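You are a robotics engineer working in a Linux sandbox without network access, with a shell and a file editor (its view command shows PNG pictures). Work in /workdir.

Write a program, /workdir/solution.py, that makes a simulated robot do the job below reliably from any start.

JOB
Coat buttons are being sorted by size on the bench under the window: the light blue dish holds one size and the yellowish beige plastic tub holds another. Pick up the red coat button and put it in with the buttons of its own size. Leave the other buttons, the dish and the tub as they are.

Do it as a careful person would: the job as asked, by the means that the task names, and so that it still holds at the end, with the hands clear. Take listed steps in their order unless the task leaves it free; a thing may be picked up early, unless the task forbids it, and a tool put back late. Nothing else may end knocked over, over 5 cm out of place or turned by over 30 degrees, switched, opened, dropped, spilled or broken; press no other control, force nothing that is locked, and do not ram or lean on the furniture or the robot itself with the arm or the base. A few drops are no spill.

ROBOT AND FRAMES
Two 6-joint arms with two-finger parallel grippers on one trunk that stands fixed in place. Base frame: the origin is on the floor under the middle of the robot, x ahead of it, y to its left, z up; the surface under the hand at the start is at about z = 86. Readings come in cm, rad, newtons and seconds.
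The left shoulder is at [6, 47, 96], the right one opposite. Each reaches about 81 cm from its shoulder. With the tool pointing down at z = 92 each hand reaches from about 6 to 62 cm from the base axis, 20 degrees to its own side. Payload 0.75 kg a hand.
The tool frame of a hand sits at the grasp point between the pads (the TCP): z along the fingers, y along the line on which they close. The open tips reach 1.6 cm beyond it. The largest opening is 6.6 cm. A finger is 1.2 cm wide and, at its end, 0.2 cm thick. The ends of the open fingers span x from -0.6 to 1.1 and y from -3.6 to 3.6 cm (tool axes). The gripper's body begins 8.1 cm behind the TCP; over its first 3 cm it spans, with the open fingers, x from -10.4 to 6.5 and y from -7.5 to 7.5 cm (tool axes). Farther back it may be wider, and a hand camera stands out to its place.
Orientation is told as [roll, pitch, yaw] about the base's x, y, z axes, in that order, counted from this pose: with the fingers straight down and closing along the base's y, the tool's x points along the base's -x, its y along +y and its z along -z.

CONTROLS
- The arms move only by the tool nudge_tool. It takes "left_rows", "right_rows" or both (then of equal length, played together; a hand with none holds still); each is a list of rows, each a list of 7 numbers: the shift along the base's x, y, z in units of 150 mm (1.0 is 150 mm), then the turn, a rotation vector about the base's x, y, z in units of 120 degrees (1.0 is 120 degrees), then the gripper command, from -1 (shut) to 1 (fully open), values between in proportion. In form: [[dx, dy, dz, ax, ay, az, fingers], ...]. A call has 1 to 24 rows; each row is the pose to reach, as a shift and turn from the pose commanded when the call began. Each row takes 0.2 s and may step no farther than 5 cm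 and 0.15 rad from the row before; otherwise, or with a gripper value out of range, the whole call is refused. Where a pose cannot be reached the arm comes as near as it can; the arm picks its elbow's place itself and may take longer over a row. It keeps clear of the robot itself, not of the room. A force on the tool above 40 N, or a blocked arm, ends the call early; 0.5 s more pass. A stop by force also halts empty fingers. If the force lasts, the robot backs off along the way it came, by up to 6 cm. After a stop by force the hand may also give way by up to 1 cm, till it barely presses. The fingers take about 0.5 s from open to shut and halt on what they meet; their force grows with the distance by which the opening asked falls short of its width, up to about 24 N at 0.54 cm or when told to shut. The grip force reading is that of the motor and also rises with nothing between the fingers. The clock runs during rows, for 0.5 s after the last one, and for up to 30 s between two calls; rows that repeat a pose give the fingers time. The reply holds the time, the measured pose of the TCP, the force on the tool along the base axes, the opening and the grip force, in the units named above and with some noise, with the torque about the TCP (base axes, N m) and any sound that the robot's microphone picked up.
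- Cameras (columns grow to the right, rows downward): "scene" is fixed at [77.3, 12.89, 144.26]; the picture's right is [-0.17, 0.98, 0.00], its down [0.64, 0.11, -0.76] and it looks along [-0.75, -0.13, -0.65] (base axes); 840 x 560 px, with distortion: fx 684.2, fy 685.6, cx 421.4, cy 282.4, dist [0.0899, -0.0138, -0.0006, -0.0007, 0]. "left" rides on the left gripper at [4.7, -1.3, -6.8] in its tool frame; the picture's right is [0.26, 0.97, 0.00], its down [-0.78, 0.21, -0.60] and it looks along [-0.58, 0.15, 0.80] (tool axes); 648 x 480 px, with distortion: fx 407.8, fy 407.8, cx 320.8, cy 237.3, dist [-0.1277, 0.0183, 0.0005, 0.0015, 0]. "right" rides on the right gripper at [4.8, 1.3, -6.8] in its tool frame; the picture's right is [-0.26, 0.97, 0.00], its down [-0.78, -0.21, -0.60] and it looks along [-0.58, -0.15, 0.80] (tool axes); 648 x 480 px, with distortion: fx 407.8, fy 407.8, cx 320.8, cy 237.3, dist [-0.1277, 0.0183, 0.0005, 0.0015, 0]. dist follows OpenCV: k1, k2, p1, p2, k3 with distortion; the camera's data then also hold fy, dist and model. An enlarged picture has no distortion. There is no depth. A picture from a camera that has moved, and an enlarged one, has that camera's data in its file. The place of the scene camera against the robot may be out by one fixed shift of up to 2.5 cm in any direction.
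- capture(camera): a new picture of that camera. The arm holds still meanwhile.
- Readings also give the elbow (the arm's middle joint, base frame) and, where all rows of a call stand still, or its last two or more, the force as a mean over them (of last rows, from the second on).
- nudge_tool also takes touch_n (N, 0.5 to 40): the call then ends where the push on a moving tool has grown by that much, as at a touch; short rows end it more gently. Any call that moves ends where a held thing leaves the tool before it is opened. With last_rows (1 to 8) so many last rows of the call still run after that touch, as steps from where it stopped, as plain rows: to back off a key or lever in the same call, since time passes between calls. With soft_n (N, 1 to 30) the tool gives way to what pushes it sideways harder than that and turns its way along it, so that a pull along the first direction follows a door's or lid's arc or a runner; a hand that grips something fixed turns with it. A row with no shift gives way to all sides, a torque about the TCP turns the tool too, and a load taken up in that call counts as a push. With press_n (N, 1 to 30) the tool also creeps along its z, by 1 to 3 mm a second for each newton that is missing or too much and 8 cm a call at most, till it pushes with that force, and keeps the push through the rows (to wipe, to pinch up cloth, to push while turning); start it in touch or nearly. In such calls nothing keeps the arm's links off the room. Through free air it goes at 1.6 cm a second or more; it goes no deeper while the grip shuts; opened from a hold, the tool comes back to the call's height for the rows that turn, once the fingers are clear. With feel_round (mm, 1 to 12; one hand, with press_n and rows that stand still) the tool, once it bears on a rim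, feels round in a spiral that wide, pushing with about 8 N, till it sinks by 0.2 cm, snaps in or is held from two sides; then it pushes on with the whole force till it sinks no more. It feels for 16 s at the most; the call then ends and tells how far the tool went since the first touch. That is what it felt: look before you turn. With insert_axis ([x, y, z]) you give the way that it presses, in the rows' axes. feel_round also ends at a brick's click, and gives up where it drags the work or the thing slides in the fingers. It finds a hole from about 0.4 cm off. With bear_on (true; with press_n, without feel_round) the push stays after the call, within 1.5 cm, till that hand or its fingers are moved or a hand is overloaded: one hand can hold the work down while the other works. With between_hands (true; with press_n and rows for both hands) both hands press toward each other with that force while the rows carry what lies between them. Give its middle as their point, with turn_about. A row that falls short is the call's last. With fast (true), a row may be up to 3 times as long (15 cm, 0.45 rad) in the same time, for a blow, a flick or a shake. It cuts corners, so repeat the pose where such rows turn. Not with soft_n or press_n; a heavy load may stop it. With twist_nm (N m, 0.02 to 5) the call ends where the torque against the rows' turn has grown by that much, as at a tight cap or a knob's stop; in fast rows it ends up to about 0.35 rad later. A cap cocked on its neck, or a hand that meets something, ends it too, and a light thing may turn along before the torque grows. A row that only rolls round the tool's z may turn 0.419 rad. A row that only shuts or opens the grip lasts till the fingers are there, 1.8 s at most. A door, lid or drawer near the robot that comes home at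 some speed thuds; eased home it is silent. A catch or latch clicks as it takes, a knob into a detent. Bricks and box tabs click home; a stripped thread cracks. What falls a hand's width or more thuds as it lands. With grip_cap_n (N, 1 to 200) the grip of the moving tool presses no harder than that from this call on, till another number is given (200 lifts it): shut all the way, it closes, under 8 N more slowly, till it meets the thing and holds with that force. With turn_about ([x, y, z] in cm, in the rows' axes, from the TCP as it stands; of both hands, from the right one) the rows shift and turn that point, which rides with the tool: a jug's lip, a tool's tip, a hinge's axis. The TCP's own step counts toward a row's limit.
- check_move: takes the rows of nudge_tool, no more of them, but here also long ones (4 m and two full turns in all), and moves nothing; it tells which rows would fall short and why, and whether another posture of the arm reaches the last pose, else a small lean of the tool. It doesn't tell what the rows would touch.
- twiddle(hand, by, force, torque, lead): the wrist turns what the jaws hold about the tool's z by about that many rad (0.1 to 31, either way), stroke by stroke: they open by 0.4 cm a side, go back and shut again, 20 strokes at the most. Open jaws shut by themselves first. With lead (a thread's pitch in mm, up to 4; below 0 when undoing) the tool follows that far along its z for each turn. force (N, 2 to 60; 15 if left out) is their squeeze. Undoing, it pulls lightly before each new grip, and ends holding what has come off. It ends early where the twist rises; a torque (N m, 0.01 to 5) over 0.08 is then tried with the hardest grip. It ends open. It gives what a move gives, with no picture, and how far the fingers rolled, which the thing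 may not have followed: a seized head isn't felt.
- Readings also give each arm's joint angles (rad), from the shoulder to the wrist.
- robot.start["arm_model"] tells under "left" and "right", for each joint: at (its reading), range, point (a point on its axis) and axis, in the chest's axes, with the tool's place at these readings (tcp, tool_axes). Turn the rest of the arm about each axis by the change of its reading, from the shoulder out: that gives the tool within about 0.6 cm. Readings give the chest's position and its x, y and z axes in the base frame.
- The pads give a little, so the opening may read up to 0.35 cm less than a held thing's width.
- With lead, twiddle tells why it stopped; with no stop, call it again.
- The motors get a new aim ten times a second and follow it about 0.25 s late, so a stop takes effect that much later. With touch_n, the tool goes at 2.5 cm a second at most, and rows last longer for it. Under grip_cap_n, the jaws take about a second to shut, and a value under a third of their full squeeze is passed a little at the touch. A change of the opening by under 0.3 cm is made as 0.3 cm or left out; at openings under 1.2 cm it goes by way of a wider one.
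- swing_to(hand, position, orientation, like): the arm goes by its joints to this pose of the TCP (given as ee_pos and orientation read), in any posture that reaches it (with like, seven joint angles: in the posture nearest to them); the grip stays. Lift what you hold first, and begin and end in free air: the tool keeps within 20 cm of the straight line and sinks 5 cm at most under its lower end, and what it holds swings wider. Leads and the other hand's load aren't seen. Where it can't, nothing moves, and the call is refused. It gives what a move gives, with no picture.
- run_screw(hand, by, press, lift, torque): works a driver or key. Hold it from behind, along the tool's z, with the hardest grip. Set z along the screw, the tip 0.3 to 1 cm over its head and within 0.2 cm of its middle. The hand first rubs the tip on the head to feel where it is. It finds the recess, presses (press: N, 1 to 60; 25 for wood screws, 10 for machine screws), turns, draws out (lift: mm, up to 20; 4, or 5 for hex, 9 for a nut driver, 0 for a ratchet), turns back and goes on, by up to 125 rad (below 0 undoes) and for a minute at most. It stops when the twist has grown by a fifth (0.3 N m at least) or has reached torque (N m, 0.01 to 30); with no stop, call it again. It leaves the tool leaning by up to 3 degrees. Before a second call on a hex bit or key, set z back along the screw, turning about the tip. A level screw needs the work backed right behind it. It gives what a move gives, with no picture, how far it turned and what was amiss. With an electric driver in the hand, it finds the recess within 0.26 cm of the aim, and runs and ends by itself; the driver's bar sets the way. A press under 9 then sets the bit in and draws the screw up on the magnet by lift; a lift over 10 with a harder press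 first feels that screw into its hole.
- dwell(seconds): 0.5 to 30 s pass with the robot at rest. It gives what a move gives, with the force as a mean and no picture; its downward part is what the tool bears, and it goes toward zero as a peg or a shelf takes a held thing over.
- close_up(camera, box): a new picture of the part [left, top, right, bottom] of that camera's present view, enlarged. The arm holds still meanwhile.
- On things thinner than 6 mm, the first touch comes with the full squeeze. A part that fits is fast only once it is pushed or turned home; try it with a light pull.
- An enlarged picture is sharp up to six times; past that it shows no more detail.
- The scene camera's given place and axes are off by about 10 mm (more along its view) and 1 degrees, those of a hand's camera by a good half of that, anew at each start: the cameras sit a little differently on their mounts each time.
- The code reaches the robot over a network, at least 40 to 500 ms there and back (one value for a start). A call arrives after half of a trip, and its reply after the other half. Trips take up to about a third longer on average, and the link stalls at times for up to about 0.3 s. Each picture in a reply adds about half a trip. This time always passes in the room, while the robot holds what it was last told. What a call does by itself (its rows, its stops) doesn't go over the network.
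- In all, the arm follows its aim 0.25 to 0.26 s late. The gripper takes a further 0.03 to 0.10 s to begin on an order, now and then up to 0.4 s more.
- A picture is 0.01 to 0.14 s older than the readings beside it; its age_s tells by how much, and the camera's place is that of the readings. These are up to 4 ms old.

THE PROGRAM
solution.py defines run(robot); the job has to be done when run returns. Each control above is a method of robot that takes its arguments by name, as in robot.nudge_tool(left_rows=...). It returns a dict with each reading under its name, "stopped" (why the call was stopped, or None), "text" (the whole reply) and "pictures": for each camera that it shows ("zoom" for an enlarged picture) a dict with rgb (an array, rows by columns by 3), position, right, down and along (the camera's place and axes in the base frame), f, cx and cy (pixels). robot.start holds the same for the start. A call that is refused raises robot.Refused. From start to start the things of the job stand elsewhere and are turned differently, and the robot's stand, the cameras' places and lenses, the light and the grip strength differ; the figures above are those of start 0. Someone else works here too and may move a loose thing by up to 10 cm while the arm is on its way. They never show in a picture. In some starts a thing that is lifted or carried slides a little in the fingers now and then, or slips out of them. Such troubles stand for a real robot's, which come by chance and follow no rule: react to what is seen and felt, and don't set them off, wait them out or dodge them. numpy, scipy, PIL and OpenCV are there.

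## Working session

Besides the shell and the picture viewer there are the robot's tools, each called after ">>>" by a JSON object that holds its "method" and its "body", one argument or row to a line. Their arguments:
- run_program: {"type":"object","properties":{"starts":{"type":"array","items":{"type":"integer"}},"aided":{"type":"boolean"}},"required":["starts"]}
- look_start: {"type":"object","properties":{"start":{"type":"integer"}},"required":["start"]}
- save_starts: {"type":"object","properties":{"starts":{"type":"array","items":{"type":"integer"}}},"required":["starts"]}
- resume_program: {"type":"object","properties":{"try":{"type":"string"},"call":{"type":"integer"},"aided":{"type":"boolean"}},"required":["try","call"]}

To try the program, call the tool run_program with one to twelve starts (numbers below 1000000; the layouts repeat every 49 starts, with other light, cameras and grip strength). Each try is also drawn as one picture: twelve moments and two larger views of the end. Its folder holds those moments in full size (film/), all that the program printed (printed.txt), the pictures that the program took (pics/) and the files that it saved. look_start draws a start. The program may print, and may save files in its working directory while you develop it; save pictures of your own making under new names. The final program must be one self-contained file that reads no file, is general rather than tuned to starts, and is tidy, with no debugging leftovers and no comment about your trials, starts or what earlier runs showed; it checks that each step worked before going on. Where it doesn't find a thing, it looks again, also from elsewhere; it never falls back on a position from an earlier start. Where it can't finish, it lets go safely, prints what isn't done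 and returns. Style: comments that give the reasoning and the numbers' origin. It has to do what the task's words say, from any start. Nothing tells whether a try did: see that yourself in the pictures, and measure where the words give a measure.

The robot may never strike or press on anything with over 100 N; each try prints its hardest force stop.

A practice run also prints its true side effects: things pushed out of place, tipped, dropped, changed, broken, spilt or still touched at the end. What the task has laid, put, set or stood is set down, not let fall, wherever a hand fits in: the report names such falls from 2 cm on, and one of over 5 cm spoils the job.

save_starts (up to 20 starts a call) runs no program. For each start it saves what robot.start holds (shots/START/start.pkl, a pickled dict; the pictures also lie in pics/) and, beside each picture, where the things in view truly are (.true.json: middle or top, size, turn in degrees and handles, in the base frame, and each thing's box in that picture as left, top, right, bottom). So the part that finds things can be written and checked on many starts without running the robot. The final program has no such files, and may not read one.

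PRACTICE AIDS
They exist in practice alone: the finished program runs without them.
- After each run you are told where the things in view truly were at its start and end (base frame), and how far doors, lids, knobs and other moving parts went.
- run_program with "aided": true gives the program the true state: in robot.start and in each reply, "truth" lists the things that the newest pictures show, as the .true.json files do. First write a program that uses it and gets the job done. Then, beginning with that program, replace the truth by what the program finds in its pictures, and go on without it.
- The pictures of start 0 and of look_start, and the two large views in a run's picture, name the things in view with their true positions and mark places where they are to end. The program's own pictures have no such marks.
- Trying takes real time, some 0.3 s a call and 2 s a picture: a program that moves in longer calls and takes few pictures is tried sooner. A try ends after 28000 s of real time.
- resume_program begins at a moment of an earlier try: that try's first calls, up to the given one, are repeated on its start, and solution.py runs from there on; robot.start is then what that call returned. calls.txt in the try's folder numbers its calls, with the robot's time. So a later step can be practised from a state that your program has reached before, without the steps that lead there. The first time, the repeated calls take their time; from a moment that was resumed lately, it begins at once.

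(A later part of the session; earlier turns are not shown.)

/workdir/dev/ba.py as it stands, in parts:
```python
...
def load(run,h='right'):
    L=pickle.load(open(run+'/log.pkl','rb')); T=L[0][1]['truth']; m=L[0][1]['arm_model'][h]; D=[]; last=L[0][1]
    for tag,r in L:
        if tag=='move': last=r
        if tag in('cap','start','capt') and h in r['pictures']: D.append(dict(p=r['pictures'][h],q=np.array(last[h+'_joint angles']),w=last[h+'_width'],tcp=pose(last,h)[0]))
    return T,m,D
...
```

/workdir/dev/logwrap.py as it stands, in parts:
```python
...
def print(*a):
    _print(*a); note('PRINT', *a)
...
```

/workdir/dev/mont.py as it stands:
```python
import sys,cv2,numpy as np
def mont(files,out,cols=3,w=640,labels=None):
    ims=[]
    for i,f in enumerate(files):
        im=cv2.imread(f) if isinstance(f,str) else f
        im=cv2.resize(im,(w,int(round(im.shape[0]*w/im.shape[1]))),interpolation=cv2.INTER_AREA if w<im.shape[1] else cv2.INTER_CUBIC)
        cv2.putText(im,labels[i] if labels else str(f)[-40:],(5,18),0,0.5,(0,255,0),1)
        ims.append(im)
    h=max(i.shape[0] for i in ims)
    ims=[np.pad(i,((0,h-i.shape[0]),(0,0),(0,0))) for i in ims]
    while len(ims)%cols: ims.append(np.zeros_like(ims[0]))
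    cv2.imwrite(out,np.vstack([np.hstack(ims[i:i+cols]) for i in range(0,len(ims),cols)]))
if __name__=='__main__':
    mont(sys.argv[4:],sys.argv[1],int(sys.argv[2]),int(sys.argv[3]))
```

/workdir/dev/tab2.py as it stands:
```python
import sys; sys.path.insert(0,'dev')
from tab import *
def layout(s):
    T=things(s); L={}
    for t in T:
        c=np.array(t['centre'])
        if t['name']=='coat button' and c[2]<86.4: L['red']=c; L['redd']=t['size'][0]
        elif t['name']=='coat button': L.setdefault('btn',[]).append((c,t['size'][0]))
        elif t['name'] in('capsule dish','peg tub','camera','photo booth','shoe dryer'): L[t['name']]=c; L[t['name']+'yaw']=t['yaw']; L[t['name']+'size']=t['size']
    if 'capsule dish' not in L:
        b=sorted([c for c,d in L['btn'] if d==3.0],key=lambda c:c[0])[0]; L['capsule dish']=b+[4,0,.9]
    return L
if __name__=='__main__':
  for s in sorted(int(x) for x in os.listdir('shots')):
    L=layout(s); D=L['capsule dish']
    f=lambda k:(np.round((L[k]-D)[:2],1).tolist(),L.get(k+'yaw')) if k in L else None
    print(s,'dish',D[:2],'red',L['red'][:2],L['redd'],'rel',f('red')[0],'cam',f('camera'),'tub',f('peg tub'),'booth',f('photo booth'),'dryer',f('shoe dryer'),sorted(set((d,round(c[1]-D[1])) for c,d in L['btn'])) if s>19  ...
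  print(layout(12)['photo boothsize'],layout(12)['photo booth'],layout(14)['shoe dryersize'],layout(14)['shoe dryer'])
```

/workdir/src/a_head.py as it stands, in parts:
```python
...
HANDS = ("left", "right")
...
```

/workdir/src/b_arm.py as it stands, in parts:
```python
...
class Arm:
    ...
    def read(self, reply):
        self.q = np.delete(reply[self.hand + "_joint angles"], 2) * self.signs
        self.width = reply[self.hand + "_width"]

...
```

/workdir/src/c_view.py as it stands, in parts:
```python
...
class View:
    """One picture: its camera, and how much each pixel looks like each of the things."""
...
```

View /workdir/runs/027_start158/film.png

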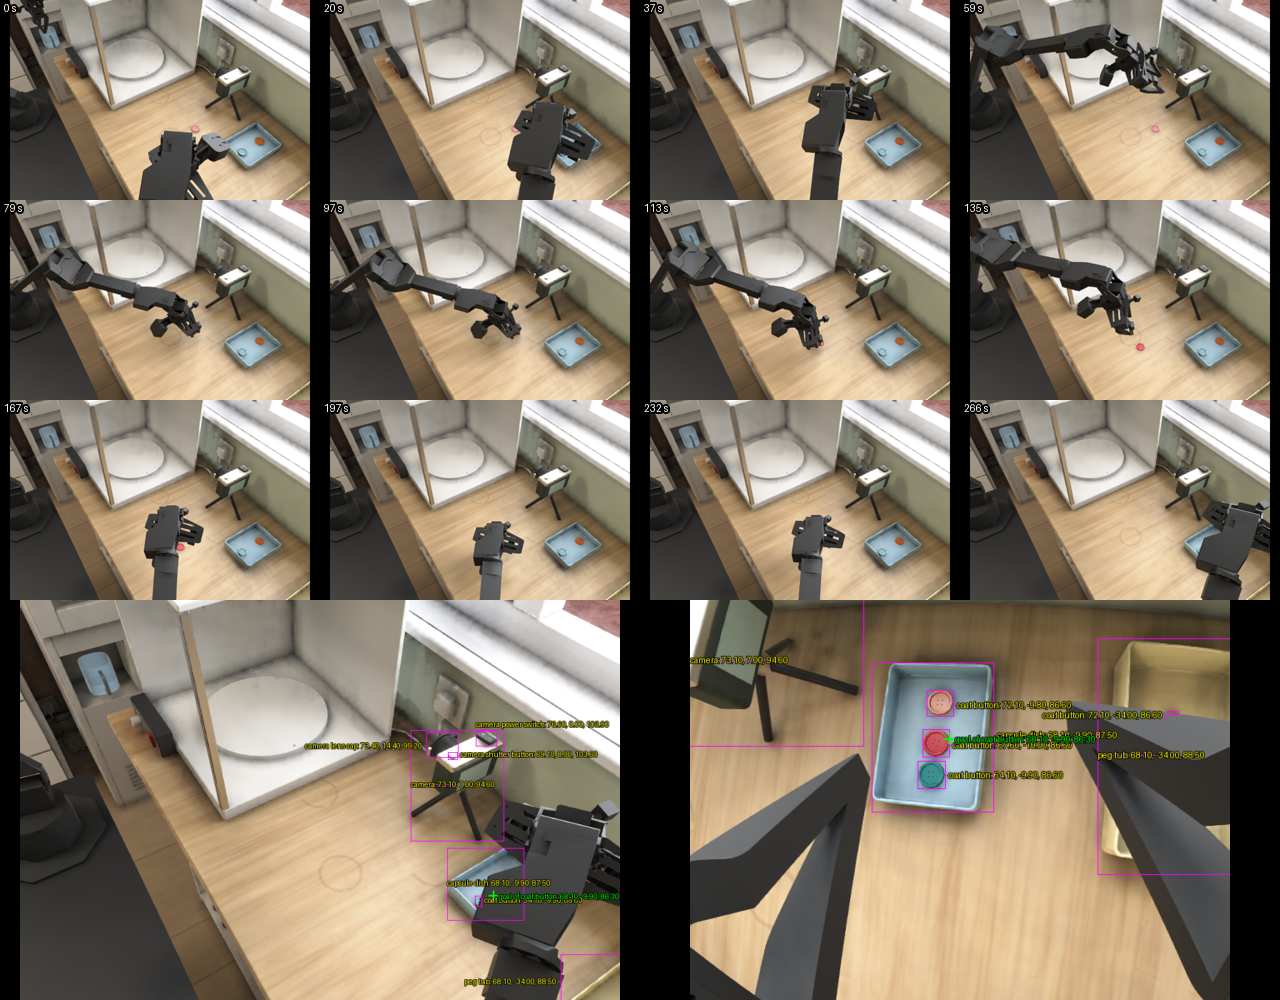

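>>> {"method": "run_program", "body": {
  "starts": [274,312,213,216,218,219,220,221,222,224,226,228]
}}

```text
start 274: the program ran to its end; ended at 211 s after 119 calls; force stops 0; side effects: none; picture: runs/028_start274/film.png
truly, at the start (base frame, cm): coat button middle [51.2, 8.8, 86.2], turned -44.0 degrees; capsule dish top [61.8, -5.0, 86.3], turned 0.0 degrees; photo booth turntable dial middle [35.5, 69.0, 89.1], turned to 0.0 degrees (shut 0.0, open 90.0); photo booth light switch middle [36.1, 61.5, 89.1], turned to -7.0 degrees (shut -7.0, open 7.0); photo booth middle [58.3, 55.0, 107.6], turned -90.0 degrees; coat button middle [57.8, -5.0, 86.6], turned 0.0 degrees; photo booth turntable middle [60.0, 55.0, 89.9], turned to -0.0 degrees (shut 0.0, open 360.0); capsule dish middle [61.8, -5.0, 87.5], turned 0.0 degrees; coat button middle [57.8, -29.0, 86.6], turned 0.0 degrees; camera shutter button middle [62.8, 13.0, 103.6], slid to -0.0 (shut 0.0, open 0.2); peg tub middle [61.8, -29.0, 88.5], turned 0.0 degrees
truly, at the end (base frame, cm): coat button middle [61.9, -4.6, 86.6], turned -88.0 degrees; capsule dish top [61.6, -4.7, 86.3], turned 0.0 degrees; coat button middle [57.6, -4.7, 86.6], turned 0.0 degrees; camera shutter button middle [62.8, 13.0, 103.6], slid to -0.0 (shut 0.0, open 0.2); capsule dish middle [61.6, -4.7, 87.5], turned 0.0 degrees; coat button middle [65.6, -4.7, 86.6], turned 0.0 degrees; camera power switch middle [70.3, 13.0, 103.9], turned to -7.0 degrees (shut -7.0, open 7.0); peg tub middle [61.8, -29.0, 88.5], turned 0.0 degrees; camera middle [66.8, 12.0, 94.6], turned -180.0 degrees; camera lens cap middle [67.1, 19.4, 99.2], turned to 0.0 degrees (shut 0.0, open 110.0); succulent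 middle [91.0, -27.0, 115.5], turned 0.0 degrees
truly, parts that move: photo booth turntable dial turns from 0 (shut) to 90 (open) degrees: 0 at the start, 0 to 0 on the way, 0 at the end; photo booth light switch turns from -7 (shut) to 7 (open) degrees: -7 at the start, -7 to -7 on the way, -7 at the end; photo booth turntable turns from 0 (shut) to 360 (open) degrees: -0 at the start, -0 to -0 on the way, -0 at the end; camera shutter button slides from 0 (shut) to 2 (open) mm: -0 at the start, -0 to -0 on the way, -0 at the end; camera power switch turns from -7 (shut) to 7 (open) degrees: -7 at the start, -7 to -7 on the way, -7 at the end; camera lens cap turns from 0 (shut) to 110 (open) degrees: 0 at the start, 0 to 0 on the way, 0 at the end; shoe dryer lid turns from 0 (shut) to 80 (open) degrees: -0 at the start, -0 to -0 on the way, -0 at the end; shoe dryer air dial turns from 0 (shut) to 90 (open) degrees: 0 at the start, 0 to 0 on the way, 0 at the end
The red button is 2.9 cm across; 2.9 cm in the dish, 2.0 cm in the tub
The red button lies in the dish.

start 312: the program ran to its end; ended at 117 s after 70 calls; force stops 0; side effects: none; picture: runs/028_start312/film.png
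truly, at the start (base frame, cm): coat button middle [33.7, -8.8, 86.2], turned 143.0 degrees; capsule dish top [50.0, -12.3, 86.3], turned 0.0 degrees; coat button middle [46.0, -36.3, 86.6], turned 0.0 degrees; camera shutter button middle [51.0, 5.7, 103.6], slid to -0.0 (shut 0.0, open 0.2); peg tub middle [50.0, -36.3, 88.5], turned 0.0 degrees; shoe dryer lid middle [47.9, -60.0, 102.8], turned to -0.0 degrees (shut 0.0, open 80.0); coat button middle [54.0, -36.3, 86.6], turned 0.0 degrees; shoe dryer air dial middle [31.0, -51.5, 89.7], turned to 0.0 degrees (shut 0.0, open 90.0); camera middle [55.0, 4.7, 94.6], turned -180.0 degrees; camera lens cap middle [55.3, 12.1, 99.2], turned to 0.0 degrees (shut 0.0, open 110.0); camera power switch middle [58.5, 5.7, 103.9], turned to -7.0 degrees (shut -7.0, open 7.0); shoe dryer middle [48.0, -60.0, 89.5], turned -90.0 degrees; coat button middle [46.0, -12.3, 86.6], turned 0.0 degrees; capsule dish middle [50.0, -12.3, 87.5], turned 0.0 degrees; coat button middle [54.0, -12.3, 86.6], turned 0.0 degrees
truly, at the end (base frame, cm): coat button middle [50.2, -12.4, 86.6], turned 140.0 degrees; capsule dish top [49.9, -12.0, 86.3], turned 0.0 degrees; camera shutter button middle [51.0, 5.7, 103.6], slid to -0.0 (shut 0.0, open 0.2); camera power switch middle [58.5, 5.7, 103.9], turned to -7.0 degrees (shut -7.0, open 7.0); capsule dish middle [49.9, -12.0, 87.5], turned 0.0 degrees; camera middle [55.0, 4.7, 94.6], turned -180.0 degrees; coat button middle [53.9, -12.0, 86.6], turned 0.0 degrees; coat button middle [45.9, -12.0, 86.6], turned 0.0 degrees; camera lens cap middle [55.3, 12.1, 99.2], turned to 0.0 degrees (shut 0.0, open 110.0); peg tub middle [50.0, -36.3, 88.5], turned 0.0 degrees; coat button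 middle [46.0, -36.3, 86.6], turned 0.0 degrees; coat button middle [54.0, -36.3, 86.6], turned 0.0 degrees
truly, parts that move: camera shutter button slides from 0 (shut) to 2 (open) mm: -0 at the start, -0 to -0 on the way, -0 at the end; shoe dryer lid turns from 0 (shut) to 80 (open) degrees: -0 at the start, -0 to -0 on the way, -0 at the end; shoe dryer air dial turns from 0 (shut) to 90 (open) degrees: 0 at the start, 0 to 0 on the way, 0 at the end; camera lens cap turns from 0 (shut) to 110 (open) degrees: 0 at the start, 0 to 0 on the way, 0 at the end; camera power switch turns from -7 (shut) to 7 (open) degrees: -7 at the start, -7 to -7 on the way, -7 at the end
The red button is 2.9 cm across; 2.9 cm in the dish, 2.1 cm in the tub
The red button lies in the dish.

start 213: the program ran to its end; ended at 94 s after 60 calls; force stops 0; side effects: none; picture: runs/028_start213/film.png
truly, at the start (base frame, cm): coat button middle [38.4, 5.6, 86.2], turned -135.0 degrees; capsule dish top [46.2, -5.0, 86.3], turned 0.0 degrees; camera shutter button middle [47.2, 13.0, 103.6], slid to -0.0 (shut 0.0, open 0.2); camera middle [51.2, 12.0, 94.6], turned 180.0 degrees; camera power switch middle [54.7, 13.0, 103.9], turned to -7.0 degrees (shut -7.0, open 7.0); camera lens cap middle [51.5, 19.4, 99.2], turned to 0.0 degrees (shut 0.0, open 110.0); coat button middle [42.2, -5.0, 86.6], turned 0.0 degrees; capsule dish middle [46.2, -5.0, 87.5], turned 0.0 degrees; coat button middle [42.2, -29.0, 86.6], turned 0.0 degrees; peg tub middle [46.2, -29.0, 88.5], turned 0.0 degrees; coat button middle [50.2, -5.0, 86.6], turned 0.0 degrees; coat button middle [50.2, -29.0, 86.6], turned 0.0 degrees; shoe dryer air dial middle [31.0, -51.5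, 89.7], turned to 0.0 degrees (shut 0.0, open 90.0)
truly, at the end (base frame, cm): coat button middle [46.6, -5.3, 86.6], turned -123.0 degrees; capsule dish top [46.2, -5.0, 86.3], turned 0.0 degrees; camera shutter button middle [47.2, 13.0, 103.6], slid to -0.0 (shut 0.0, open 0.2); coat button middle [42.2, -5.0, 86.6], turned 0.0 degrees; capsule dish middle [46.2, -5.0, 87.5], turned 0.0 degrees; coat button middle [50.2, -5.0, 86.6], turned 0.0 degrees; camera power switch middle [54.7, 13.0, 103.9], turned to -7.0 degrees (shut -7.0, open 7.0); camera middle [51.2, 12.0, 94.6], turned 180.0 degrees; peg tub middle [46.2, -29.0, 88.5], turned 0.0 degrees; coat button middle [42.2, -29.0, 86.6], turned 0.0 degrees; coat button middle [50.2, -29.0, 86.6], turned 0.0 degrees; camera lens cap middle [51.5, 19.4, 99.2], turned to 0.0 degrees (shut 0.0, open 110.0)
truly, parts that move: camera shutter button slides from 0 (shut) to 2 (open) mm: -0 at the start, -0 to -0 on the way, -0 at the end; camera power switch turns from -7 (shut) to 7 (open) degrees: -7 at the start, -7 to -7 on the way, -7 at the end; camera lens cap turns from 0 (shut) to 110 (open) degrees: 0 at the start, 0 to 0 on the way, 0 at the end; shoe dryer air dial turns from 0 (shut) to 90 (open) degrees: 0 at the start, 0 to 0 on the way, 0 at the end; shoe dryer lid turns from 0 (shut) to 80 (open) degrees: -0 at the start, -0 to -0 on the way, -0 at the end
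The red button is 2.9 cm across; 2.9 cm in the dish, 2.1 cm in the tub
The red button lies in the dish.

start 216: the program ran to its end; ended at 99 s after 58 calls; force stops 0; side effects: none; picture: runs/028_start216/film.png
truly, at the start (base frame, cm): coat button middle [29.1, 4.6, 86.2], turned -128.0 degrees; capsule dish top [46.6, -5.0, 86.3], turned 0.0 degrees; camera shutter button middle [47.6, 13.0, 103.6], slid to -0.0 (shut 0.0, open 0.2); camera middle [51.6, 12.0, 94.6], turned -180.0 degrees; coat button middle [42.6, -5.0, 86.6], turned 0.0 degrees; camera lens cap middle [51.9, 19.4, 99.2], turned to 0.0 degrees (shut 0.0, open 110.0); camera power switch middle [55.1, 13.0, 103.9], turned to -7.0 degrees (shut -7.0, open 7.0); capsule dish middle [46.6, -5.0, 87.5], turned 0.0 degrees; coat button middle [42.6, -29.0, 86.6], turned 0.0 degrees; coat button middle [50.6, -5.0, 86.6], turned 0.0 degrees; peg tub middle [46.6, -29.0, 88.5], turned 0.0 degrees; coat button middle [50.6, -29.0, 86.6], turned 0.0 degrees
truly, at the end (base frame, cm): coat button middle [46.2, -5.1, 86.6], turned -141.0 degrees; capsule dish top [46.3, -4.6, 86.3], turned 0.0 degrees; camera shutter button middle [47.6, 13.0, 103.6], slid to -0.0 (shut 0.0, open 0.2); camera power switch middle [55.1, 13.0, 103.9], turned to -7.0 degrees (shut -7.0, open 7.0); capsule dish middle [46.3, -4.6, 87.5], turned 0.0 degrees; coat button middle [42.4, -4.7, 86.6], turned 0.0 degrees; coat button middle [50.4, -4.7, 86.6], turned 0.0 degrees; camera middle [51.6, 12.0, 94.6], turned -180.0 degrees; peg tub middle [46.6, -29.0, 88.5], turned 0.0 degrees; camera lens cap middle [51.9, 19.4, 99.2], turned to 0.0 degrees (shut 0.0, open 110.0)
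truly, parts that move: camera shutter button slides from 0 (shut) to 2 (open) mm: -0 at the start, -0 to -0 on the way, -0 at the end; camera lens cap turns from 0 (shut) to 110 (open) degrees: 0 at the start, 0 to 0 on the way, 0 at the end; camera power switch turns from -7 (shut) to 7 (open) degrees: -7 at the start, -7 to -7 on the way, -7 at the end; shoe dryer lid turns from 0 (shut) to 80 (open) degrees: -0 at the start, -0 to -0 on the way, -0 at the end
The red button is 3.0 cm across; 3.0 cm in the dish, 2.0 cm in the tub
The red button lies in the dish.

start 218: the program ran to its end; ended at 153 s after 92 calls; force stops 0; side effects: none; picture: runs/028_start218/film.png
truly, at the start (base frame, cm): coat button middle [40.1, 5.9, 86.2], turned -172.0 degrees; capsule dish top [50.5, 0.0, 86.3], turned 0.0 degrees; camera shutter button middle [51.5, 18.0, 103.6], slid to -0.0 (shut 0.0, open 0.2); camera middle [55.5, 17.0, 94.6], turned -180.0 degrees; camera lens cap middle [55.8, 24.4, 99.2], turned to 0.0 degrees (shut 0.0, open 110.0); coat button middle [46.5, 0.0, 86.6], turned 0.0 degrees; camera power switch middle [59.0, 18.0, 103.9], turned to -7.0 degrees (shut -7.0, open 7.0); capsule dish middle [50.5, 0.0, 87.5], turned 0.0 degrees; coat button middle [46.5, -24.0, 86.6], turned 0.0 degrees; coat button middle [54.5, 0.0, 86.6], turned 0.0 degrees; peg tub middle [50.5, -24.0, 88.5], turned 0.0 degrees; coat button middle [54.5, -24.0, 86.6], turned 0.0 degrees
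truly, at the end (base frame, cm): coat button middle [50.1, -1.8, 86.6], turned 166.0 degrees; capsule dish top [50.3, -0.3, 86.3], turned 0.0 degrees; camera shutter button middle [51.5, 18.0, 103.6], slid to -0.0 (shut 0.0, open 0.2); camera power switch middle [59.0, 18.0, 103.9], turned to -7.0 degrees (shut -7.0, open 7.0); camera middle [55.5, 17.0, 94.6], turned -180.0 degrees; camera lens cap middle [55.8, 24.4, 99.2], turned to 0.0 degrees (shut 0.0, open 110.0); coat button middle [46.4, -0.2, 86.6], turned 0.0 degrees; capsule dish middle [50.3, -0.3, 87.5], turned 0.0 degrees; coat button middle [54.4, -0.2, 86.6], turned 0.0 degrees; peg tub middle [50.5, -24.0, 88.5], turned 0.0 degrees; coat button middle [46.5, -24.0, 86.6], turned 0.0 degrees; coat button middle [54.5, -24.0, 86.6], turned 0.0 degrees
truly, parts that move: camera shutter button slides from 0 (shut) to 2 (open) mm: -0 at the start, -0 to -0 on the way, -0 at the end; camera lens cap turns from 0 (shut) to 110 (open) degrees: 0 at the start, 0 to 0 on the way, 0 at the end; camera power switch turns from -7 (shut) to 7 (open) degrees: -7 at the start, -7 to -7 on the way, -7 at the end; shoe dryer lid turns from 0 (shut) to 80 (open) degrees: -0 at the start, -0 to -0 on the way, -0 at the end
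The red button is 2.9 cm across; 2.9 cm in the dish, 2.1 cm in the tub
Trying again: the button has slipped from between the fingers.
The red button lies in the dish.

start 219: the program ran to its end; ended at 110 s after 58 calls; force stops 0; side effects: none; picture: runs/028_start219/film.png
truly, at the start (base frame, cm): coat button middle [49.7, -2.7, 86.2], turned 123.0 degrees; capsule dish top [64.8, -5.0, 86.3], turned 0.0 degrees; camera shutter button middle [65.8, 13.0, 103.6], slid to -0.0 (shut 0.0, open 0.2); coat button middle [60.8, -5.0, 86.6], turned 0.0 degrees; camera middle [69.8, 12.0, 94.6], turned -180.0 degrees; camera lens cap middle [70.1, 19.4, 99.2], turned to 0.0 degrees (shut 0.0, open 110.0); capsule dish middle [64.8, -5.0, 87.5], turned 0.0 degrees; coat button middle [60.8, -29.0, 86.6], turned 0.0 degrees
truly, at the end (base frame, cm): coat button middle [64.5, -5.3, 86.6], turned 120.0 degrees; capsule dish top [64.8, -5.2, 86.3], turned 1.0 degrees; coat button middle [60.8, -5.2, 86.6], turned 1.0 degrees; capsule dish middle [64.8, -5.2, 87.5], turned 1.0 degrees; camera shutter button middle [65.8, 13.0, 103.6], slid to -0.0 (shut 0.0, open 0.2); coat button middle [68.8, -5.1, 86.6], turned 1.0 degrees; coat button middle [60.8, -29.0, 86.6], turned 0.0 degrees; peg tub middle [64.8, -29.0, 88.5], turned 0.0 degrees; camera power switch middle [73.3, 13.0, 103.9], turned to -7.0 degrees (shut -7.0, open 7.0); camera middle [69.8, 12.0, 94.6], turned -180.0 degrees; coat button middle [68.8, -29.0, 86.6], turned 0.0 degrees; camera lens cap middle [70.1, 19.4, 99.2], turned to 0.0 degrees (shut 0.0, open 110.0)
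truly, parts that move: camera shutter button slides from 0 (shut) to 2 (open) mm: -0 at the start, -0 to -0 on the way, -0 at the end; camera lens cap turns from 0 (shut) to 110 (open) degrees: 0 at the start, 0 to 0 on the way, 0 at the end; camera power switch turns from -7 (shut) to 7 (open) degrees: -7 at the start, -7 to -7 on the way, -7 at the end; shoe dryer lid turns from 0 (shut) to 80 (open) degrees: -0 at the start, -0 to -0 on the way, -0 at the end; shoe dryer air dial turns from 0 (shut) to 90 (open) degrees: 0 at the start, 0 to 0 on the way, 0 at the end
The red button is 2.9 cm across; 2.8 cm in the dish, 2.1 cm in the tub
The red button lies in the dish.

start 220: the program ran to its end; ended at 86 s after 46 calls; force stops 0; side effects: none; picture: runs/028_start220/film.png
truly, at the start (base frame, cm): coat button middle [45.7, 3.1, 86.2], turned -104.0 degrees; capsule dish top [56.5, -5.0, 86.3], turned 0.0 degrees; camera shutter button middle [57.5, 13.0, 103.6], slid to -0.0 (shut 0.0, open 0.2); coat button middle [52.5, -5.0, 86.6], turned 0.0 degrees; camera middle [61.5, 12.0, 94.6], turned 180.0 degrees; capsule dish middle [56.5, -5.0, 87.5], turned 0.0 degrees; camera lens cap middle [61.8, 19.4, 99.2], turned to 0.0 degrees (shut 0.0, open 110.0); coat button middle [52.5, -29.0, 86.6], turned 0.0 degrees; camera power switch middle [65.0, 13.0, 103.9], turned to -7.0 degrees (shut -7.0, open 7.0); coat button middle [60.5, -5.0, 86.6], turned 0.0 degrees; peg tub middle [56.5, -29.0, 88.5], turned 0.0 degrees; coat button middle [60.5, -29.0, 86.6], turned 0.0 degrees
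truly, at the end (base frame, cm): coat button middle [57.8, -4.7, 86.6], turned -148.0 degrees; capsule dish top [56.5, -5.0, 86.3], turned 0.0 degrees; camera shutter button middle [57.5, 13.0, 103.6], slid to -0.0 (shut 0.0, open 0.2); coat button middle [52.5, -5.0, 86.6], turned 0.0 degrees; camera power switch middle [65.0, 13.0, 103.9], turned to -7.0 degrees (shut -7.0, open 7.0); capsule dish middle [56.5, -5.0, 87.5], turned 0.0 degrees; camera middle [61.5, 12.0, 94.6], turned 180.0 degrees; coat button middle [60.7, -5.0, 86.6], turned -1.0 degrees; camera lens cap middle [61.8, 19.4, 99.2], turned to 0.0 degrees (shut 0.0, open 110.0); peg tub middle [56.5, -29.0, 88.5], turned 0.0 degrees
truly, parts that move: camera shutter button slides from 0 (shut) to 2 (open) mm: -0 at the start, -0 to -0 on the way, -0 at the end; camera lens cap turns from 0 (shut) to 110 (open) degrees: 0 at the start, 0 to 0 on the way, 0 at the end; camera power switch turns from -7 (shut) to 7 (open) degrees: -7 at the start, -7 to -7 on the way, -7 at the end; shoe dryer lid turns from 0 (shut) to 80 (open) degrees: 1 at the start, 1 to 1 on the way, 1 at the end
The red button is 3.0 cm across; 2.9 cm in the dish, 2.1 cm in the tub
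Trying again: the button has slipped from between the fingers.
The red button lies in the dish.

start 221: the program ran to its end; ended at 94 s after 59 calls; force stops 0; side effects: none; picture: runs/028_start221/film.png
truly, at the start (base frame, cm): coat button middle [34.5, 14.7, 86.2], turned 95.0 degrees; capsule dish top [41.3, 0.0, 86.3], turned 0.0 degrees; camera shutter button middle [42.3, 18.0, 103.6], slid to -0.0 (shut 0.0, open 0.2); camera middle [46.3, 17.0, 94.6], turned -180.0 degrees; camera lens cap middle [46.6, 24.4, 99.2], turned to 0.0 degrees (shut 0.0, open 110.0); camera power switch middle [49.8, 18.0, 103.9], turned to -7.0 degrees (shut -7.0, open 7.0); coat button middle [37.3, 0.0, 86.6], turned 0.0 degrees; capsule dish middle [41.3, 0.0, 87.5], turned 0.0 degrees; coat button middle [45.3, 0.0, 86.6], turned 0.0 degrees; coat button middle [37.3, -24.0, 86.6], turned 0.0 degrees; peg tub middle [41.3, -24.0, 88.5], turned 0.0 degrees; coat button middle [45.3, -24.0, 86.6], turned 0.0 degrees
truly, at the end (base frame, cm): coat button middle [41.8, -0.1, 86.6], turned 103.0 degrees; capsule dish top [41.4, 0.2, 86.3], turned 0.0 degrees; camera shutter button middle [42.3, 18.0, 103.6], slid to -0.0 (shut 0.0, open 0.2); camera power switch middle [49.8, 18.0, 103.9], turned to -7.0 degrees (shut -7.0, open 7.0); capsule dish middle [41.4, 0.2, 87.5], turned 0.0 degrees; coat button middle [37.4, 0.1, 86.6], turned 0.0 degrees; coat button middle [45.4, 0.2, 86.6], turned 0.0 degrees; camera middle [46.3, 17.0, 94.6], turned -180.0 degrees; peg tub middle [41.3, -24.0, 88.5], turned 0.0 degrees; camera lens cap middle [46.6, 24.4, 99.2], turned to 0.0 degrees (shut 0.0, open 110.0); coat button middle [37.3,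 -24.0, 86.6], turned 0.0 degrees; coat button middle [45.3, -24.0, 86.6], turned 0.0 degrees
truly, parts that move: camera shutter button slides from 0 (shut) to 2 (open) mm: -0 at the start, -0 to -0 on the way, -0 at the end; camera lens cap turns from 0 (shut) to 110 (open) degrees: 0 at the start, 0 to 0 on the way, 0 at the end; camera power switch turns from -7 (shut) to 7 (open) degrees: -7 at the start, -7 to -7 on the way, -7 at the end; shoe dryer lid turns from 0 (shut) to 80 (open) degrees: -0 at the start, -0 to -0 on the way, -0 at the end
The red button is 2.9 cm across; 3.0 cm in the dish, 2.2 cm in the tub
The red button lies in the dish.

start 222: the program ran to its end; ended at 212 s after 101 calls; force stops 0; side effects: none; picture: runs/028_start222/film.png
truly, at the start (base frame, cm): coat button middle [33.0, 3.4, 86.2], turned -87.0 degrees; capsule dish top [41.7, -5.0, 86.3], turned 0.0 degrees; camera shutter button middle [42.7, 13.0, 103.6], slid to -0.0 (shut 0.0, open 0.2); camera middle [46.7, 12.0, 94.6], turned -180.0 degrees; camera power switch middle [50.2, 13.0, 103.9], turned to -7.0 degrees (shut -7.0, open 7.0); camera lens cap middle [47.0, 19.4, 99.2], turned to 0.0 degrees (shut 0.0, open 110.0); coat button middle [37.7, -5.0, 86.6], turned 0.0 degrees; capsule dish middle [41.7, -5.0, 87.5], turned 0.0 degrees; coat button middle [45.7, -5.0, 86.6], turned 0.0 degrees; coat button middle [37.7, -29.0, 86.6], turned 0.0 degrees; peg tub middle [41.7, -29.0, 88.5], turned 0.0 degrees; coat button middle [45.7, -29.0, 86.6], turned 0.0 degrees
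truly, at the end (base frame, cm): coat button middle [40.6, -6.8, 86.6], turned -90.0 degrees; capsule dish top [41.7, -5.6, 86.3], turned 0.0 degrees; camera shutter button middle [42.7, 13.0, 103.6], slid to -0.0 (shut 0.0, open 0.2); camera power switch middle [50.2, 13.0, 103.9], turned to -7.0 degrees (shut -7.0, open 7.0); camera middle [46.7, 12.0, 94.6], turned -180.0 degrees; camera lens cap middle [47.0, 19.4, 99.2], turned to 0.0 degrees (shut 0.0, open 110.0); coat button middle [37.7, -5.5, 86.6], turned 0.0 degrees; capsule dish middle [41.7, -5.6, 87.5], turned 0.0 degrees; coat button middle [45.7, -5.5, 86.6], turned 0.0 degrees; coat button middle [37.7, -29.0, 86.6], turned 0.0 degrees; peg tub middle [41.7, -29.0, 88.5], turned 0.0 degrees; coat button middle [45.7, -29.0, 86.6], turned 0.0 degrees
truly, parts that move: camera shutter button slides from 0 (shut) to 2 (open) mm: -0 at the start, -0 to -0 on the way, -0 at the end; camera power switch turns from -7 (shut) to 7 (open) degrees: -7 at the start, -7 to -7 on the way, -7 at the end; camera lens cap turns from 0 (shut) to 110 (open) degrees: 0 at the start, 0 to 0 on the way, 0 at the end
The red button is 2.9 cm across; 2.9 cm in the dish
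The red button lies in the dish.

start 224: the program ran to its end; ended at 97 s after 54 calls; force stops 0; side effects: none; picture: runs/028_start224/film.png
truly, at the start (base frame, cm): coat button middle [39.2, 10.5, 86.2], turned -134.0 degrees; capsule dish top [50.0, -0.1, 86.3], turned 0.0 degrees; camera shutter button middle [51.0, 17.9, 103.6], slid to -0.0 (shut 0.0, open 0.2); camera middle [55.0, 16.9, 94.6], turned -180.0 degrees; camera lens cap middle [55.3, 24.3, 99.2], turned to 0.0 degrees (shut 0.0, open 110.0); camera power switch middle [58.5, 17.9, 103.9], turned to -7.0 degrees (shut -7.0, open 7.0); coat button middle [46.0, -0.1, 86.6], turned 0.0 degrees; capsule dish middle [50.0, -0.1, 87.5], turned 0.0 degrees; coat button middle [46.0, -24.1, 86.6], turned 0.0 degrees; coat button middle [54.0, -0.1, 86.6], turned 0.0 degrees; peg tub middle [50.0, -24.1, 88.5], turned 0.0 degrees; coat button middle [54.0, -24.1, 86.6], turned 0.0 degrees
truly, at the end (base frame, cm): coat button middle [50.0, -0.6, 86.6], turned -148.0 degrees; capsule dish top [50.0, -0.1, 86.3], turned 0.0 degrees; camera shutter button middle [51.0, 17.9, 103.6], slid to -0.0 (shut 0.0, open 0.2); capsule dish middle [50.0, -0.1, 87.5], turned 0.0 degrees; coat button middle [46.0, -0.1, 86.6], turned 0.0 degrees; camera power switch middle [58.5, 17.9, 103.9], turned to -7.0 degrees (shut -7.0, open 7.0); coat button middle [54.0, -0.1, 86.6], turned 0.0 degrees; camera middle [55.0, 16.9, 94.6], turned -180.0 degrees; peg tub middle [50.0, -24.1, 88.5], turned 0.0 degrees; camera lens cap middle [55.3, 24.3, 99.2], turned to 0.0 degrees (shut 0.0, open 110.0)
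truly, parts that move: camera shutter button slides from 0 (shut) to 2 (open) mm: -0 at the start, -0 to -0 on the way, -0 at the end; camera lens cap turns from 0 (shut) to 110 (open) degrees: 0 at the start, 0 to 0 on the way, 0 at the end; camera power switch turns from -7 (shut) to 7 (open) degrees: -7 at the start, -7 to -7 on the way, -7 at the end; photo booth turntable turns from 0 (shut) to 360 (open) degrees: -0 at the start, -0 to -0 on the way, -0 at the end
The red button is 2.9 cm across; 2.9 cm in the dish, 2.2 cm in the tub
The red button lies in the dish.

start 226: the program ran to its end; ended at 93 s after 58 calls; force stops 0; side effects: none; picture: runs/028_start226/film.png
truly, at the start (base frame, cm): coat button middle [39.8, 11.9, 86.2], turned 73.0 degrees; capsule dish top [50.0, -3.0, 86.3], turned 0.0 degrees; camera shutter button middle [51.0, 15.0, 103.6], slid to -0.0 (shut 0.0, open 0.2); coat button middle [46.0, -3.0, 86.6], turned 0.0 degrees; capsule dish middle [50.0, -3.0, 87.5], turned 0.0 degrees; camera middle [55.0, 14.0, 94.6], turned -180.0 degrees; camera lens cap middle [55.3, 21.4, 99.2], turned to 0.0 degrees (shut 0.0, open 110.0); camera power switch middle [58.5, 15.0, 103.9], turned to -7.0 degrees (shut -7.0, open 7.0); coat button middle [54.0, -3.0, 86.6], turned 0.0 degrees; coat button middle [46.0, -27.0, 86.6], turned 0.0 degrees; peg tub middle [50.0, -27.0, 88.5], turned 0.0 degrees; coat button middle [54.0, -27.0, 86.6], turned 0.0 degrees; shoe dryer air dial middle [31.0, -46.5, 89.7], turned to 0.0 degrees (shut 0.0, open 90.0)
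truly, at the end (base frame, cm): coat button middle [50.1, -2.7, 86.6], turned 50.0 degrees; capsule dish top [50.0, -2.6, 86.3], turned 0.0 degrees; camera shutter button middle [51.0, 15.0, 103.6], slid to -0.0 (shut 0.0, open 0.2); capsule dish middle [50.0, -2.6, 87.5], turned 0.0 degrees; coat button middle [46.1, -2.6, 86.6], turned 0.0 degrees; camera power switch middle [58.5, 15.0, 103.9], turned to -7.0 degrees (shut -7.0, open 7.0); coat button middle [54.1, -2.7, 86.6], turned 0.0 degrees; camera middle [55.0, 14.0, 94.6], turned -180.0 degrees; peg tub middle [50.0, -27.0, 88.5], turned 0.0 degrees; coat button middle [46.0, -27.0, 86.6], turned 0.0 degrees; camera lens cap middle [55.3, 21.4, 99.2], turned to 0.0 degrees (shut 0.0, open 110.0); coat button middle [54.0, -27.0, 86.6], turned 0.0 degrees
truly, parts that move: camera shutter button slides from 0 (shut) to 2 (open) mm: -0 at the start, -0 to -0 on the way, -0 at the end; camera lens cap turns from 0 (shut) to 110 (open) degrees: 0 at the start, 0 to 0 on the way, 0 at the end; camera power switch turns from -7 (shut) to 7 (open) degrees: -7 at the start, -7 to -7 on the way, -7 at the end; shoe dryer air dial turns from 0 (shut) to 90 (open) degrees: 0 at the start, 0 to 0 on the way, 0 at the end; shoe dryer lid turns from 0 (shut) to 80 (open) degrees: -0 at the start, -0 to -0 on the way, -0 at the end
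The red button is 2.9 cm across; 2.9 cm in the dish, 2.2 cm in the tub
The red button lies in the dish.

start 228: the program ran to its end; ended at 86 s after 54 calls; force stops 0; side effects: none; picture: runs/028_start228/film.png
truly, at the start (base frame, cm): coat button middle [36.1, 1.9, 86.2], turned -91.0 degrees; capsule dish top [55.0, -7.6, 86.3], turned 0.0 degrees; camera shutter button middle [56.0, 10.4, 103.6], slid to -0.0 (shut 0.0, open 0.2); camera middle [60.0, 9.4, 94.6], turned -180.0 degrees; coat button middle [51.0, -7.6, 86.6], turned 0.0 degrees; camera lens cap middle [60.3, 16.8, 99.2], turned to 0.0 degrees (shut 0.0, open 110.0); camera power switch middle [63.5, 10.4, 103.9], turned to -7.0 degrees (shut -7.0, open 7.0); capsule dish middle [55.0, -7.6, 87.5], turned 0.0 degrees; coat button middle [51.0, -31.6, 86.6], turned 0.0 degrees; coat button middle [59.0, -7.6, 86.6], turned 0.0 degrees; photo booth light switch middle [36.1, 46.5, 89.1], turned to -7.0 degrees (shut -7.0, open 7.0); peg tub middle [55.0, -31.6, 88.5], turned 0.0 degrees
truly, at the end (base frame, cm): coat button middle [55.0, -8.0, 86.6], turned -105.0 degrees; capsule dish top [54.8, -7.4, 86.3], turned 0.0 degrees; camera shutter button middle [56.0, 10.4, 103.6], slid to -0.0 (shut 0.0, open 0.2); coat button middle [50.9, -7.5, 86.6], turned 0.0 degrees; capsule dish middle [54.8, -7.4, 87.5], turned 0.0 degrees; camera power switch middle [63.5, 10.4, 103.9], turned to -7.0 degrees (shut -7.0, open 7.0); coat button middle [58.9, -7.5, 86.6], turned 0.0 degrees; camera middle [60.0, 9.4, 94.6], turned -180.0 degrees; peg tub middle [55.0, -31.6, 88.5], turned 0.0 degrees; coat button middle [51.0, -31.6, 86.6], turned 0.0 degrees; camera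 lens cap middle [60.3, 16.8, 99.2], turned to 0.0 degrees (shut 0.0, open 110.0)
truly, parts that move: camera shutter button slides from 0 (shut) to 2 (open) mm: -0 at the start, -0 to -0 on the way, -0 at the end; camera lens cap turns from 0 (shut) to 110 (open) degrees: 0 at the start, 0 to 0 on the way, 0 at the end; camera power switch turns from -7 (shut) to 7 (open) degrees: -7 at the start, -7 to -7 on the way, -7 at the end; photo booth light switch turns from -7 (shut) to 7 (open) degrees: -7 at the start, -7 to -7 on the way, -7 at the end
The red button is 2.8 cm across; 3.0 cm in the dish, 2.1 cm in the tub
The red button lies in the dish.
```

```bash
cd /workdir; head -50 runs/028_start222/out.txt | grep -v '   call' | cut -c1-150; cat dev/t20.py; python3 dev/clear.py runs/028_start222; for r in 218 220; do grep -B8 -A3 slipped runs/028_start$r/out.txt | grep -v -E 'anew|fits|call' | cut -c1-200; echo; done
```

```text
      anew dish [42.5 -5.5  0. ] 0.6306775
      anew tub [ 41.5 -15.5   0. ] 0.3508164
      anew red None 0
   fits right fin+132/1.00/1 dis+142/0.98/1 tub-219/0.74/0
look ['dish', 'fingers'] [ 50.12 -14.2  110.75   0.38   0.52] [0. 0.] [0.]
      anew tub [36.5   7.5   0.09] 0.39574313
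      anew red [32.99  4.76] 0.99
   fits right fin+132/0.95/1 dis+190/0.80/4 tub-159/0.42/0 red+26/1.00/0
look ['dish', 'fingers', 'red'] [ 34.94  -0.84 109.98   0.46   0.52] [32.98  4.8 ] [2.84]
      anew tub [35.5  9.   0. ] 0.39560384
   fits right fin+131/0.79/0 dis+128/0.89/2 tub-131/0.51/0 red+26/1.00/3
look ['dish', 'fingers', 'red'] [ 24.33   3.05 110.93   0.13   0.75] [32.45  4.8 ] [2.84]
      anew tub [40.5 25.   0. ] 0.57144046
   fits right fin+130/0.76/0 dis+128/0.90/0 tub-95/0.75/0 red+26/1.00/1
look ['dish', 'fingers', 'red'] [ 23.94   4.73 110.7    0.15   0.77] [32.44  4.7 ] [2.84]
      anew tub [53.    6.   -1.22] 0.46854028
   fits right fin+130/0.92/0 dis+39/0.82/0 tub-72/0.71/0 red+26/1.00/1
look ['dish', 'fingers', 'red'] [ 33.93  10.72 110.31   0.74   0.76] [32.35  4.67] [2.84]
      anew tub [39.   12.5  -1.57] 0.38223127
   fits right fin+131/0.78/0 dis+196/0.99/1 tub- red+26/1.00/0
look ['dish', 'fingers', 'red'] [ 48.15  -0.17 109.87   0.45   0.76] [32.41  4.54] [2.84]
      anew tub [50.5  10.   -1.05] 0.3518476
   fits right fin+131/0.90/0 dis+104/0.99/1 tub-179/0.28/0 red+26/1.00/1
look ['dish', 'fingers', 'red'] [ 35.51   4.86 110.83   0.66   0.76] [32.36  4.5 ] [2.84]
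      anew tub [54. 14.  0.] 0.29391
   fits right fin+131/0.93/0 dis+98/0.99/0 red+26/1.00/0
look ['dish', 'fingers', 'red'] [ 40.27   3.93 111.43   0.48   0.78] [32.32  4.5 ] [2.84]
      anew tub [35.  8.  0.] 0.44706547
   fits right fin+131/0.89/0 dis+153/0.95/0 tub-74/0.64/0 red+26/1.00/0
look ['dish', 'fingers', 'red'] [ 44.27   1.23 110.53   0.49   0.76] [32.32  4.51] [2.84]
      anew tub [36.5  8.   0. ] 0.3920035
   fits right fin+130/0.93/0 dis+148/0.96/0 tub-181/0.45/0 red+26/1.00/1
look ['dish', 'fingers', 'red'] [ 34.17   3.3  111.23   0.59   0.63] [32.29  4.47] [2.84]
      anew tub [36.5  8.   0. ] 0.5080282
   fits right fin+130/0.98/0 dis+154/0.94/0 tub-172/0.50/0 red+26/1.00/1
look ['dish', 'fingers', 'red'] [ 34.21   2.67 110.87   0.57   0.65] [32.29  4.47] [2.84]
      anew tub [35.5  8.5  0. ] 0.6080878
   fits right fin+130/0.97/0 dis+143/0.91/0 tub-182/0.54/0 red+26/1.00/0
exec(open('dev/off.py').read())
def note(*a): pass
r=sys.argv[1]; at=[int(x) for x in sys.argv[2:]]; ims=[]
L=pickle.load(open(r+'/log.pkl','rb')); J=Job(Fake(L[0][2])); W=J.world
for i,(name,kw,rep) in enumerate(L[:max(at)+1]):
    if name=='nudge_tool':
        a=J.arms[list(kw)[0][:-5]]; a.read(rep); a.grip=(list(kw.values())[0][-1][6]+1)/2*OPEN
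    if name=='capture':
        h=kw['camera']; v=View(rep['pictures'][h]); W.learn(v,J.arms[h])
        if i in at: ims.append(draw(W,v,J.arms[h],rep['pictures'][h]['rgb']))
mont(ims,'dev/m1.png',3,480,[str(i) for i in at])
runs/028_start222 fore/booth? -0.9@1l body/booth? 0.0@56l wrist/booth? 4.3@56l body/cam 5.7@76l fing/cam 6.0@18r
look ['red'] [40.23  5.88 86.11  0.5   0.42] [40.45  5.79] [2.82]
offset 0.16 -0.18 0.09
grip 2.73
lay [50.91 -0.54 86.4   0.6   0.42] 1.01
STOP [ 1.    0.75  0.95 -0.19  1.08 -2.57] stopped in row 4 (right hand): the held thing left the tool; the commanded pose is now the measured one
PRINT Trying again: the button has slipped from between the fingers.

offset 0.24 0.04 0.17
grip 2.89
lay [55.61 -3.74 86.4   0.52  0.45] 1.68
look ['dish', 'fingers'] [54.83 -4.28 90.33  0.52  0.45] [44.59  4.51] [2.83]
STOP [ 0.74  0.87  0.85 -0.18  0.99 -2.9 ] stopped in row 6 (right hand): the held thing left the tool; the commanded pose is now the measured one
PRINT Trying again: the button has slipped from between the fingers.
```

```bash
cd /workdir; cat > dev/t24.py <<'EOF'
exec(open('dev/off.py').read())
def note(*a): pass
r=sys.argv[1]; k=[int(x) for x in sys.argv[2:]]
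L=pickle.load(open(r+'/log.pkl','rb')); caps=[(kw['camera'],rep) for n,kw,rep in L if n=='capture']; ims=[]
for i in k:
    h,rep=caps[i]; p=rep['pictures'][h]; v=View(p)
    ims+=[p['rgb'][...,::-1].copy(),cv2.applyColorMap(np.clip(v.score['tub']*64+96,0,255).astype(np.uint8),cv2.COLORMAP_JET),np.dstack([v.mask['dish'],v.mask['tub'],v.mask['red']]).astype(np.uint8)*255]
mont(ims,'dev/m1.png',3,480,['']*len(ims))
EOF
python3 dev/t24.py runs/028_start222 0 1 12; grep -A3 -E 'tub \[ *4[0-9.]* +-[23]' runs/028_start222/out.txt | head -20 | cut -c1-140; grep -c look runs/028_start222/out.txt
```

```text
      anew tub [ 42. -30.   0.] 0.3073519
      anew red [32.63  4.13] 1.01
   fits left fin+178/0.79/1 dis-220/0.27/2 dis+206/0.78/7 tub- red- red- red+26/1.00/0
look ['dish', 'fingers', 'red'] [ 34.28   5.44 109.94  -0.49   0.7 ] [32.65  4.12] [2.85]
--
      anew tub [ 42.  -28.5   0. ] 0.12658677
      anew red [33.04  4.16] 0.98
   fits left fin-178/0.47/0 dis+147/0.97/5 tub-73/0.19/0 red-26/0.31/2 red-26/0.31/2 red+26/1.00/0
look ['dish', 'red'] [ 33.31   7.91 111.61  -0.6    0.57] [33.05  4.13] [2.85]
--
      anew tub [ 42. -28.   0.] 0.4862449
      anew red [40.93 -6.09] 0.99
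   fits left fin+177/0.79/0 dis+201/0.97/3 tub- tub- tub+144/0.87/0 red-26/0.65/3 red-26/0.65/3 red+26/1.00/0
look ['dish', 'fingers', 'red', 'tub'] [ 34.05   1.87 111.31  -0.4    0.77] [40.88 -6.02] [2.85]
26
```

View /workdir/dev/m1.png

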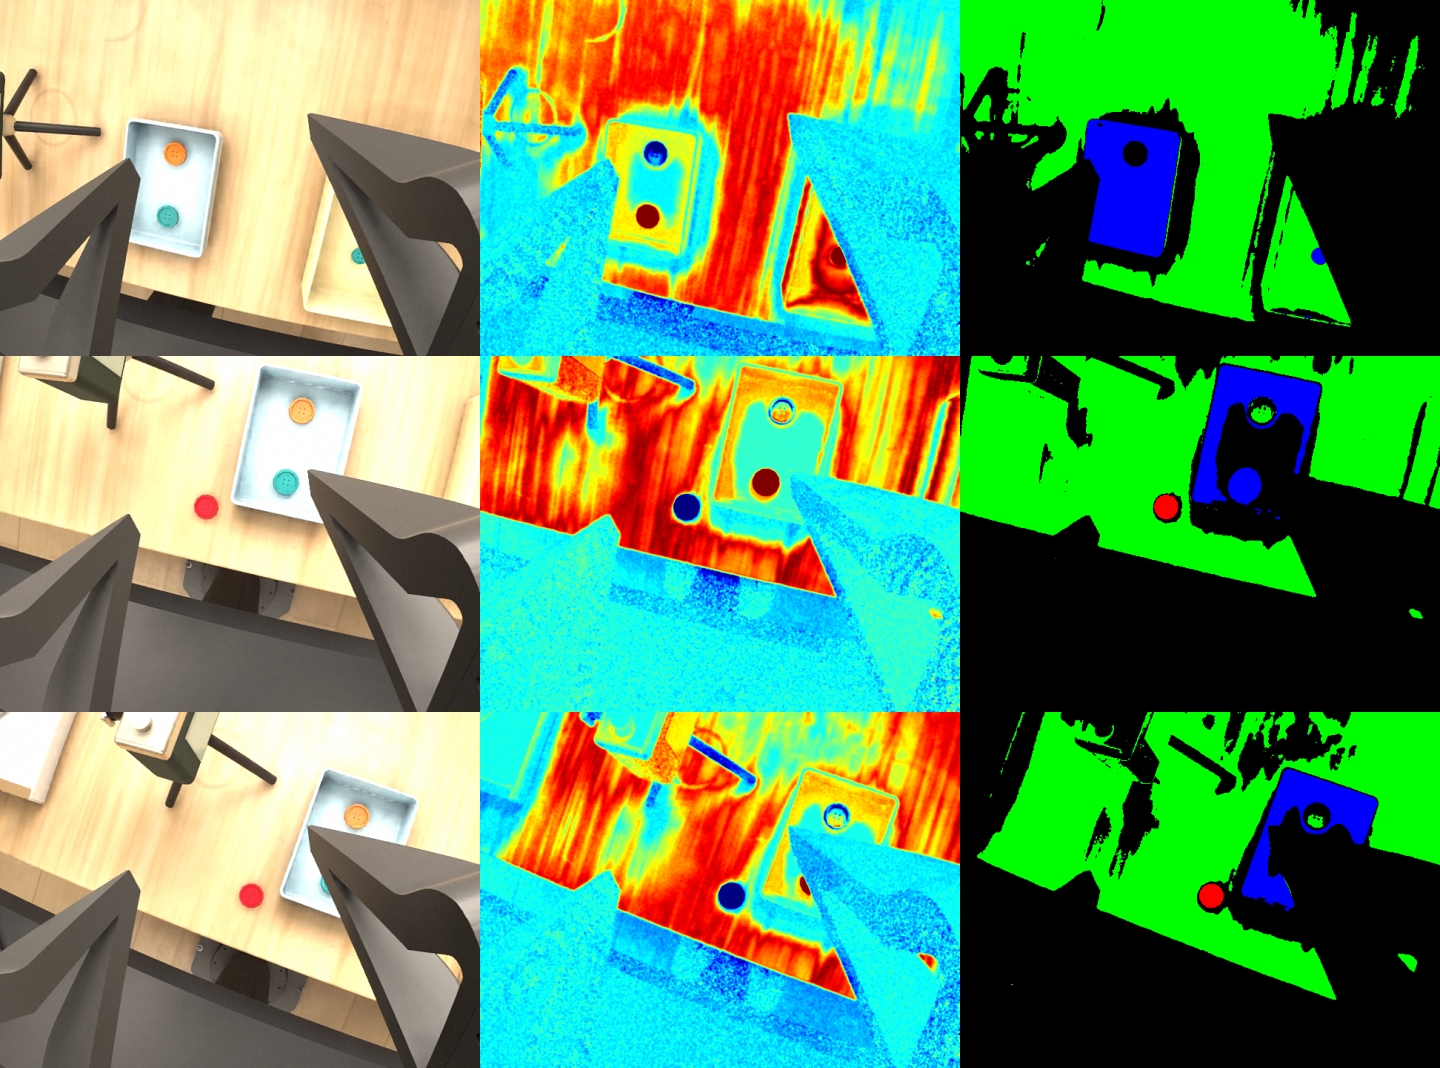

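```bash
cd /workdir; cat > dev/t25.py <<'EOF'
exec(open('dev/off.py').read())
rows=[]
for d in glob.glob('shots/*'):
    s=pickle.load(open(d+'/start.pkl','rb'))
    for h in HANDS:
        im=s['pictures'][h]['rgb']; rows.append(((im[...,0]>=253).mean(),(im[...,1]>=253).mean(),(im[...,2]>=253).mean(),im.mean(),d,h))
rows.sort(reverse=True)
print('start pictures: quantiles of clipped red',np.percentile([r[0] for r in rows],[50,75,90,95,99,100]),'mean',np.percentile([r[3] for r in rows],[0,10,50,90,100]))
for r in rows[:6]: print(np.array(r[:4]),r[4:])
rows=[]
for f in sorted(glob.glob('runs/*/log.pkl')):
    L=pickle.load(open(f,'rb')); P=[rep['pictures'][kw['camera']]['rgb'] for n,kw,rep in L if n=='capture']
    if not P: continue
    c=np.array([[(p[...,k]>=253).mean() for k in range(3)]+[p.mean()] for p in P]); rows.append((*c.max(0)[:3],np.median(c[:,0]),c[:,3].min(),c[:,3].max(),f))
rows.sort(reverse=True)
for r in rows[:12]: print(np.array(r[:6]),r[6])
print(len(rows))
EOF
python3 dev/t25.py
```

```text
start pictures: quantiles of clipped red [0.   0.07 0.23 0.25 0.39 0.49] mean [ 97.44 116.24 131.91 146.82 173.15]
[  0.49   0.34   0.13 173.15] ('shots/229', 'left')
[  0.49   0.03   0.01 157.53] ('shots/7', 'left')
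[  0.38   0.23   0.03 156.59] ('shots/222', 'right')
[  0.32   0.18   0.02 154.73] ('shots/32', 'right')
[  0.32   0.     0.   136.75] ('shots/321', 'right')
[  0.31   0.04   0.02 152.03] ('shots/17', 'left')Traceback (most recent call last):
  File "/workdir/dev/t25.py", line 12, in <module>
    L=pickle.load(open(f,'rb')); P=[rep['pictures'][kw['camera']]['rgb'] for n,kw,rep in L if n=='capture']
                                                                             ^^^^^^^^
ValueError: not enough values to unpack (expected 3, got 2)
```

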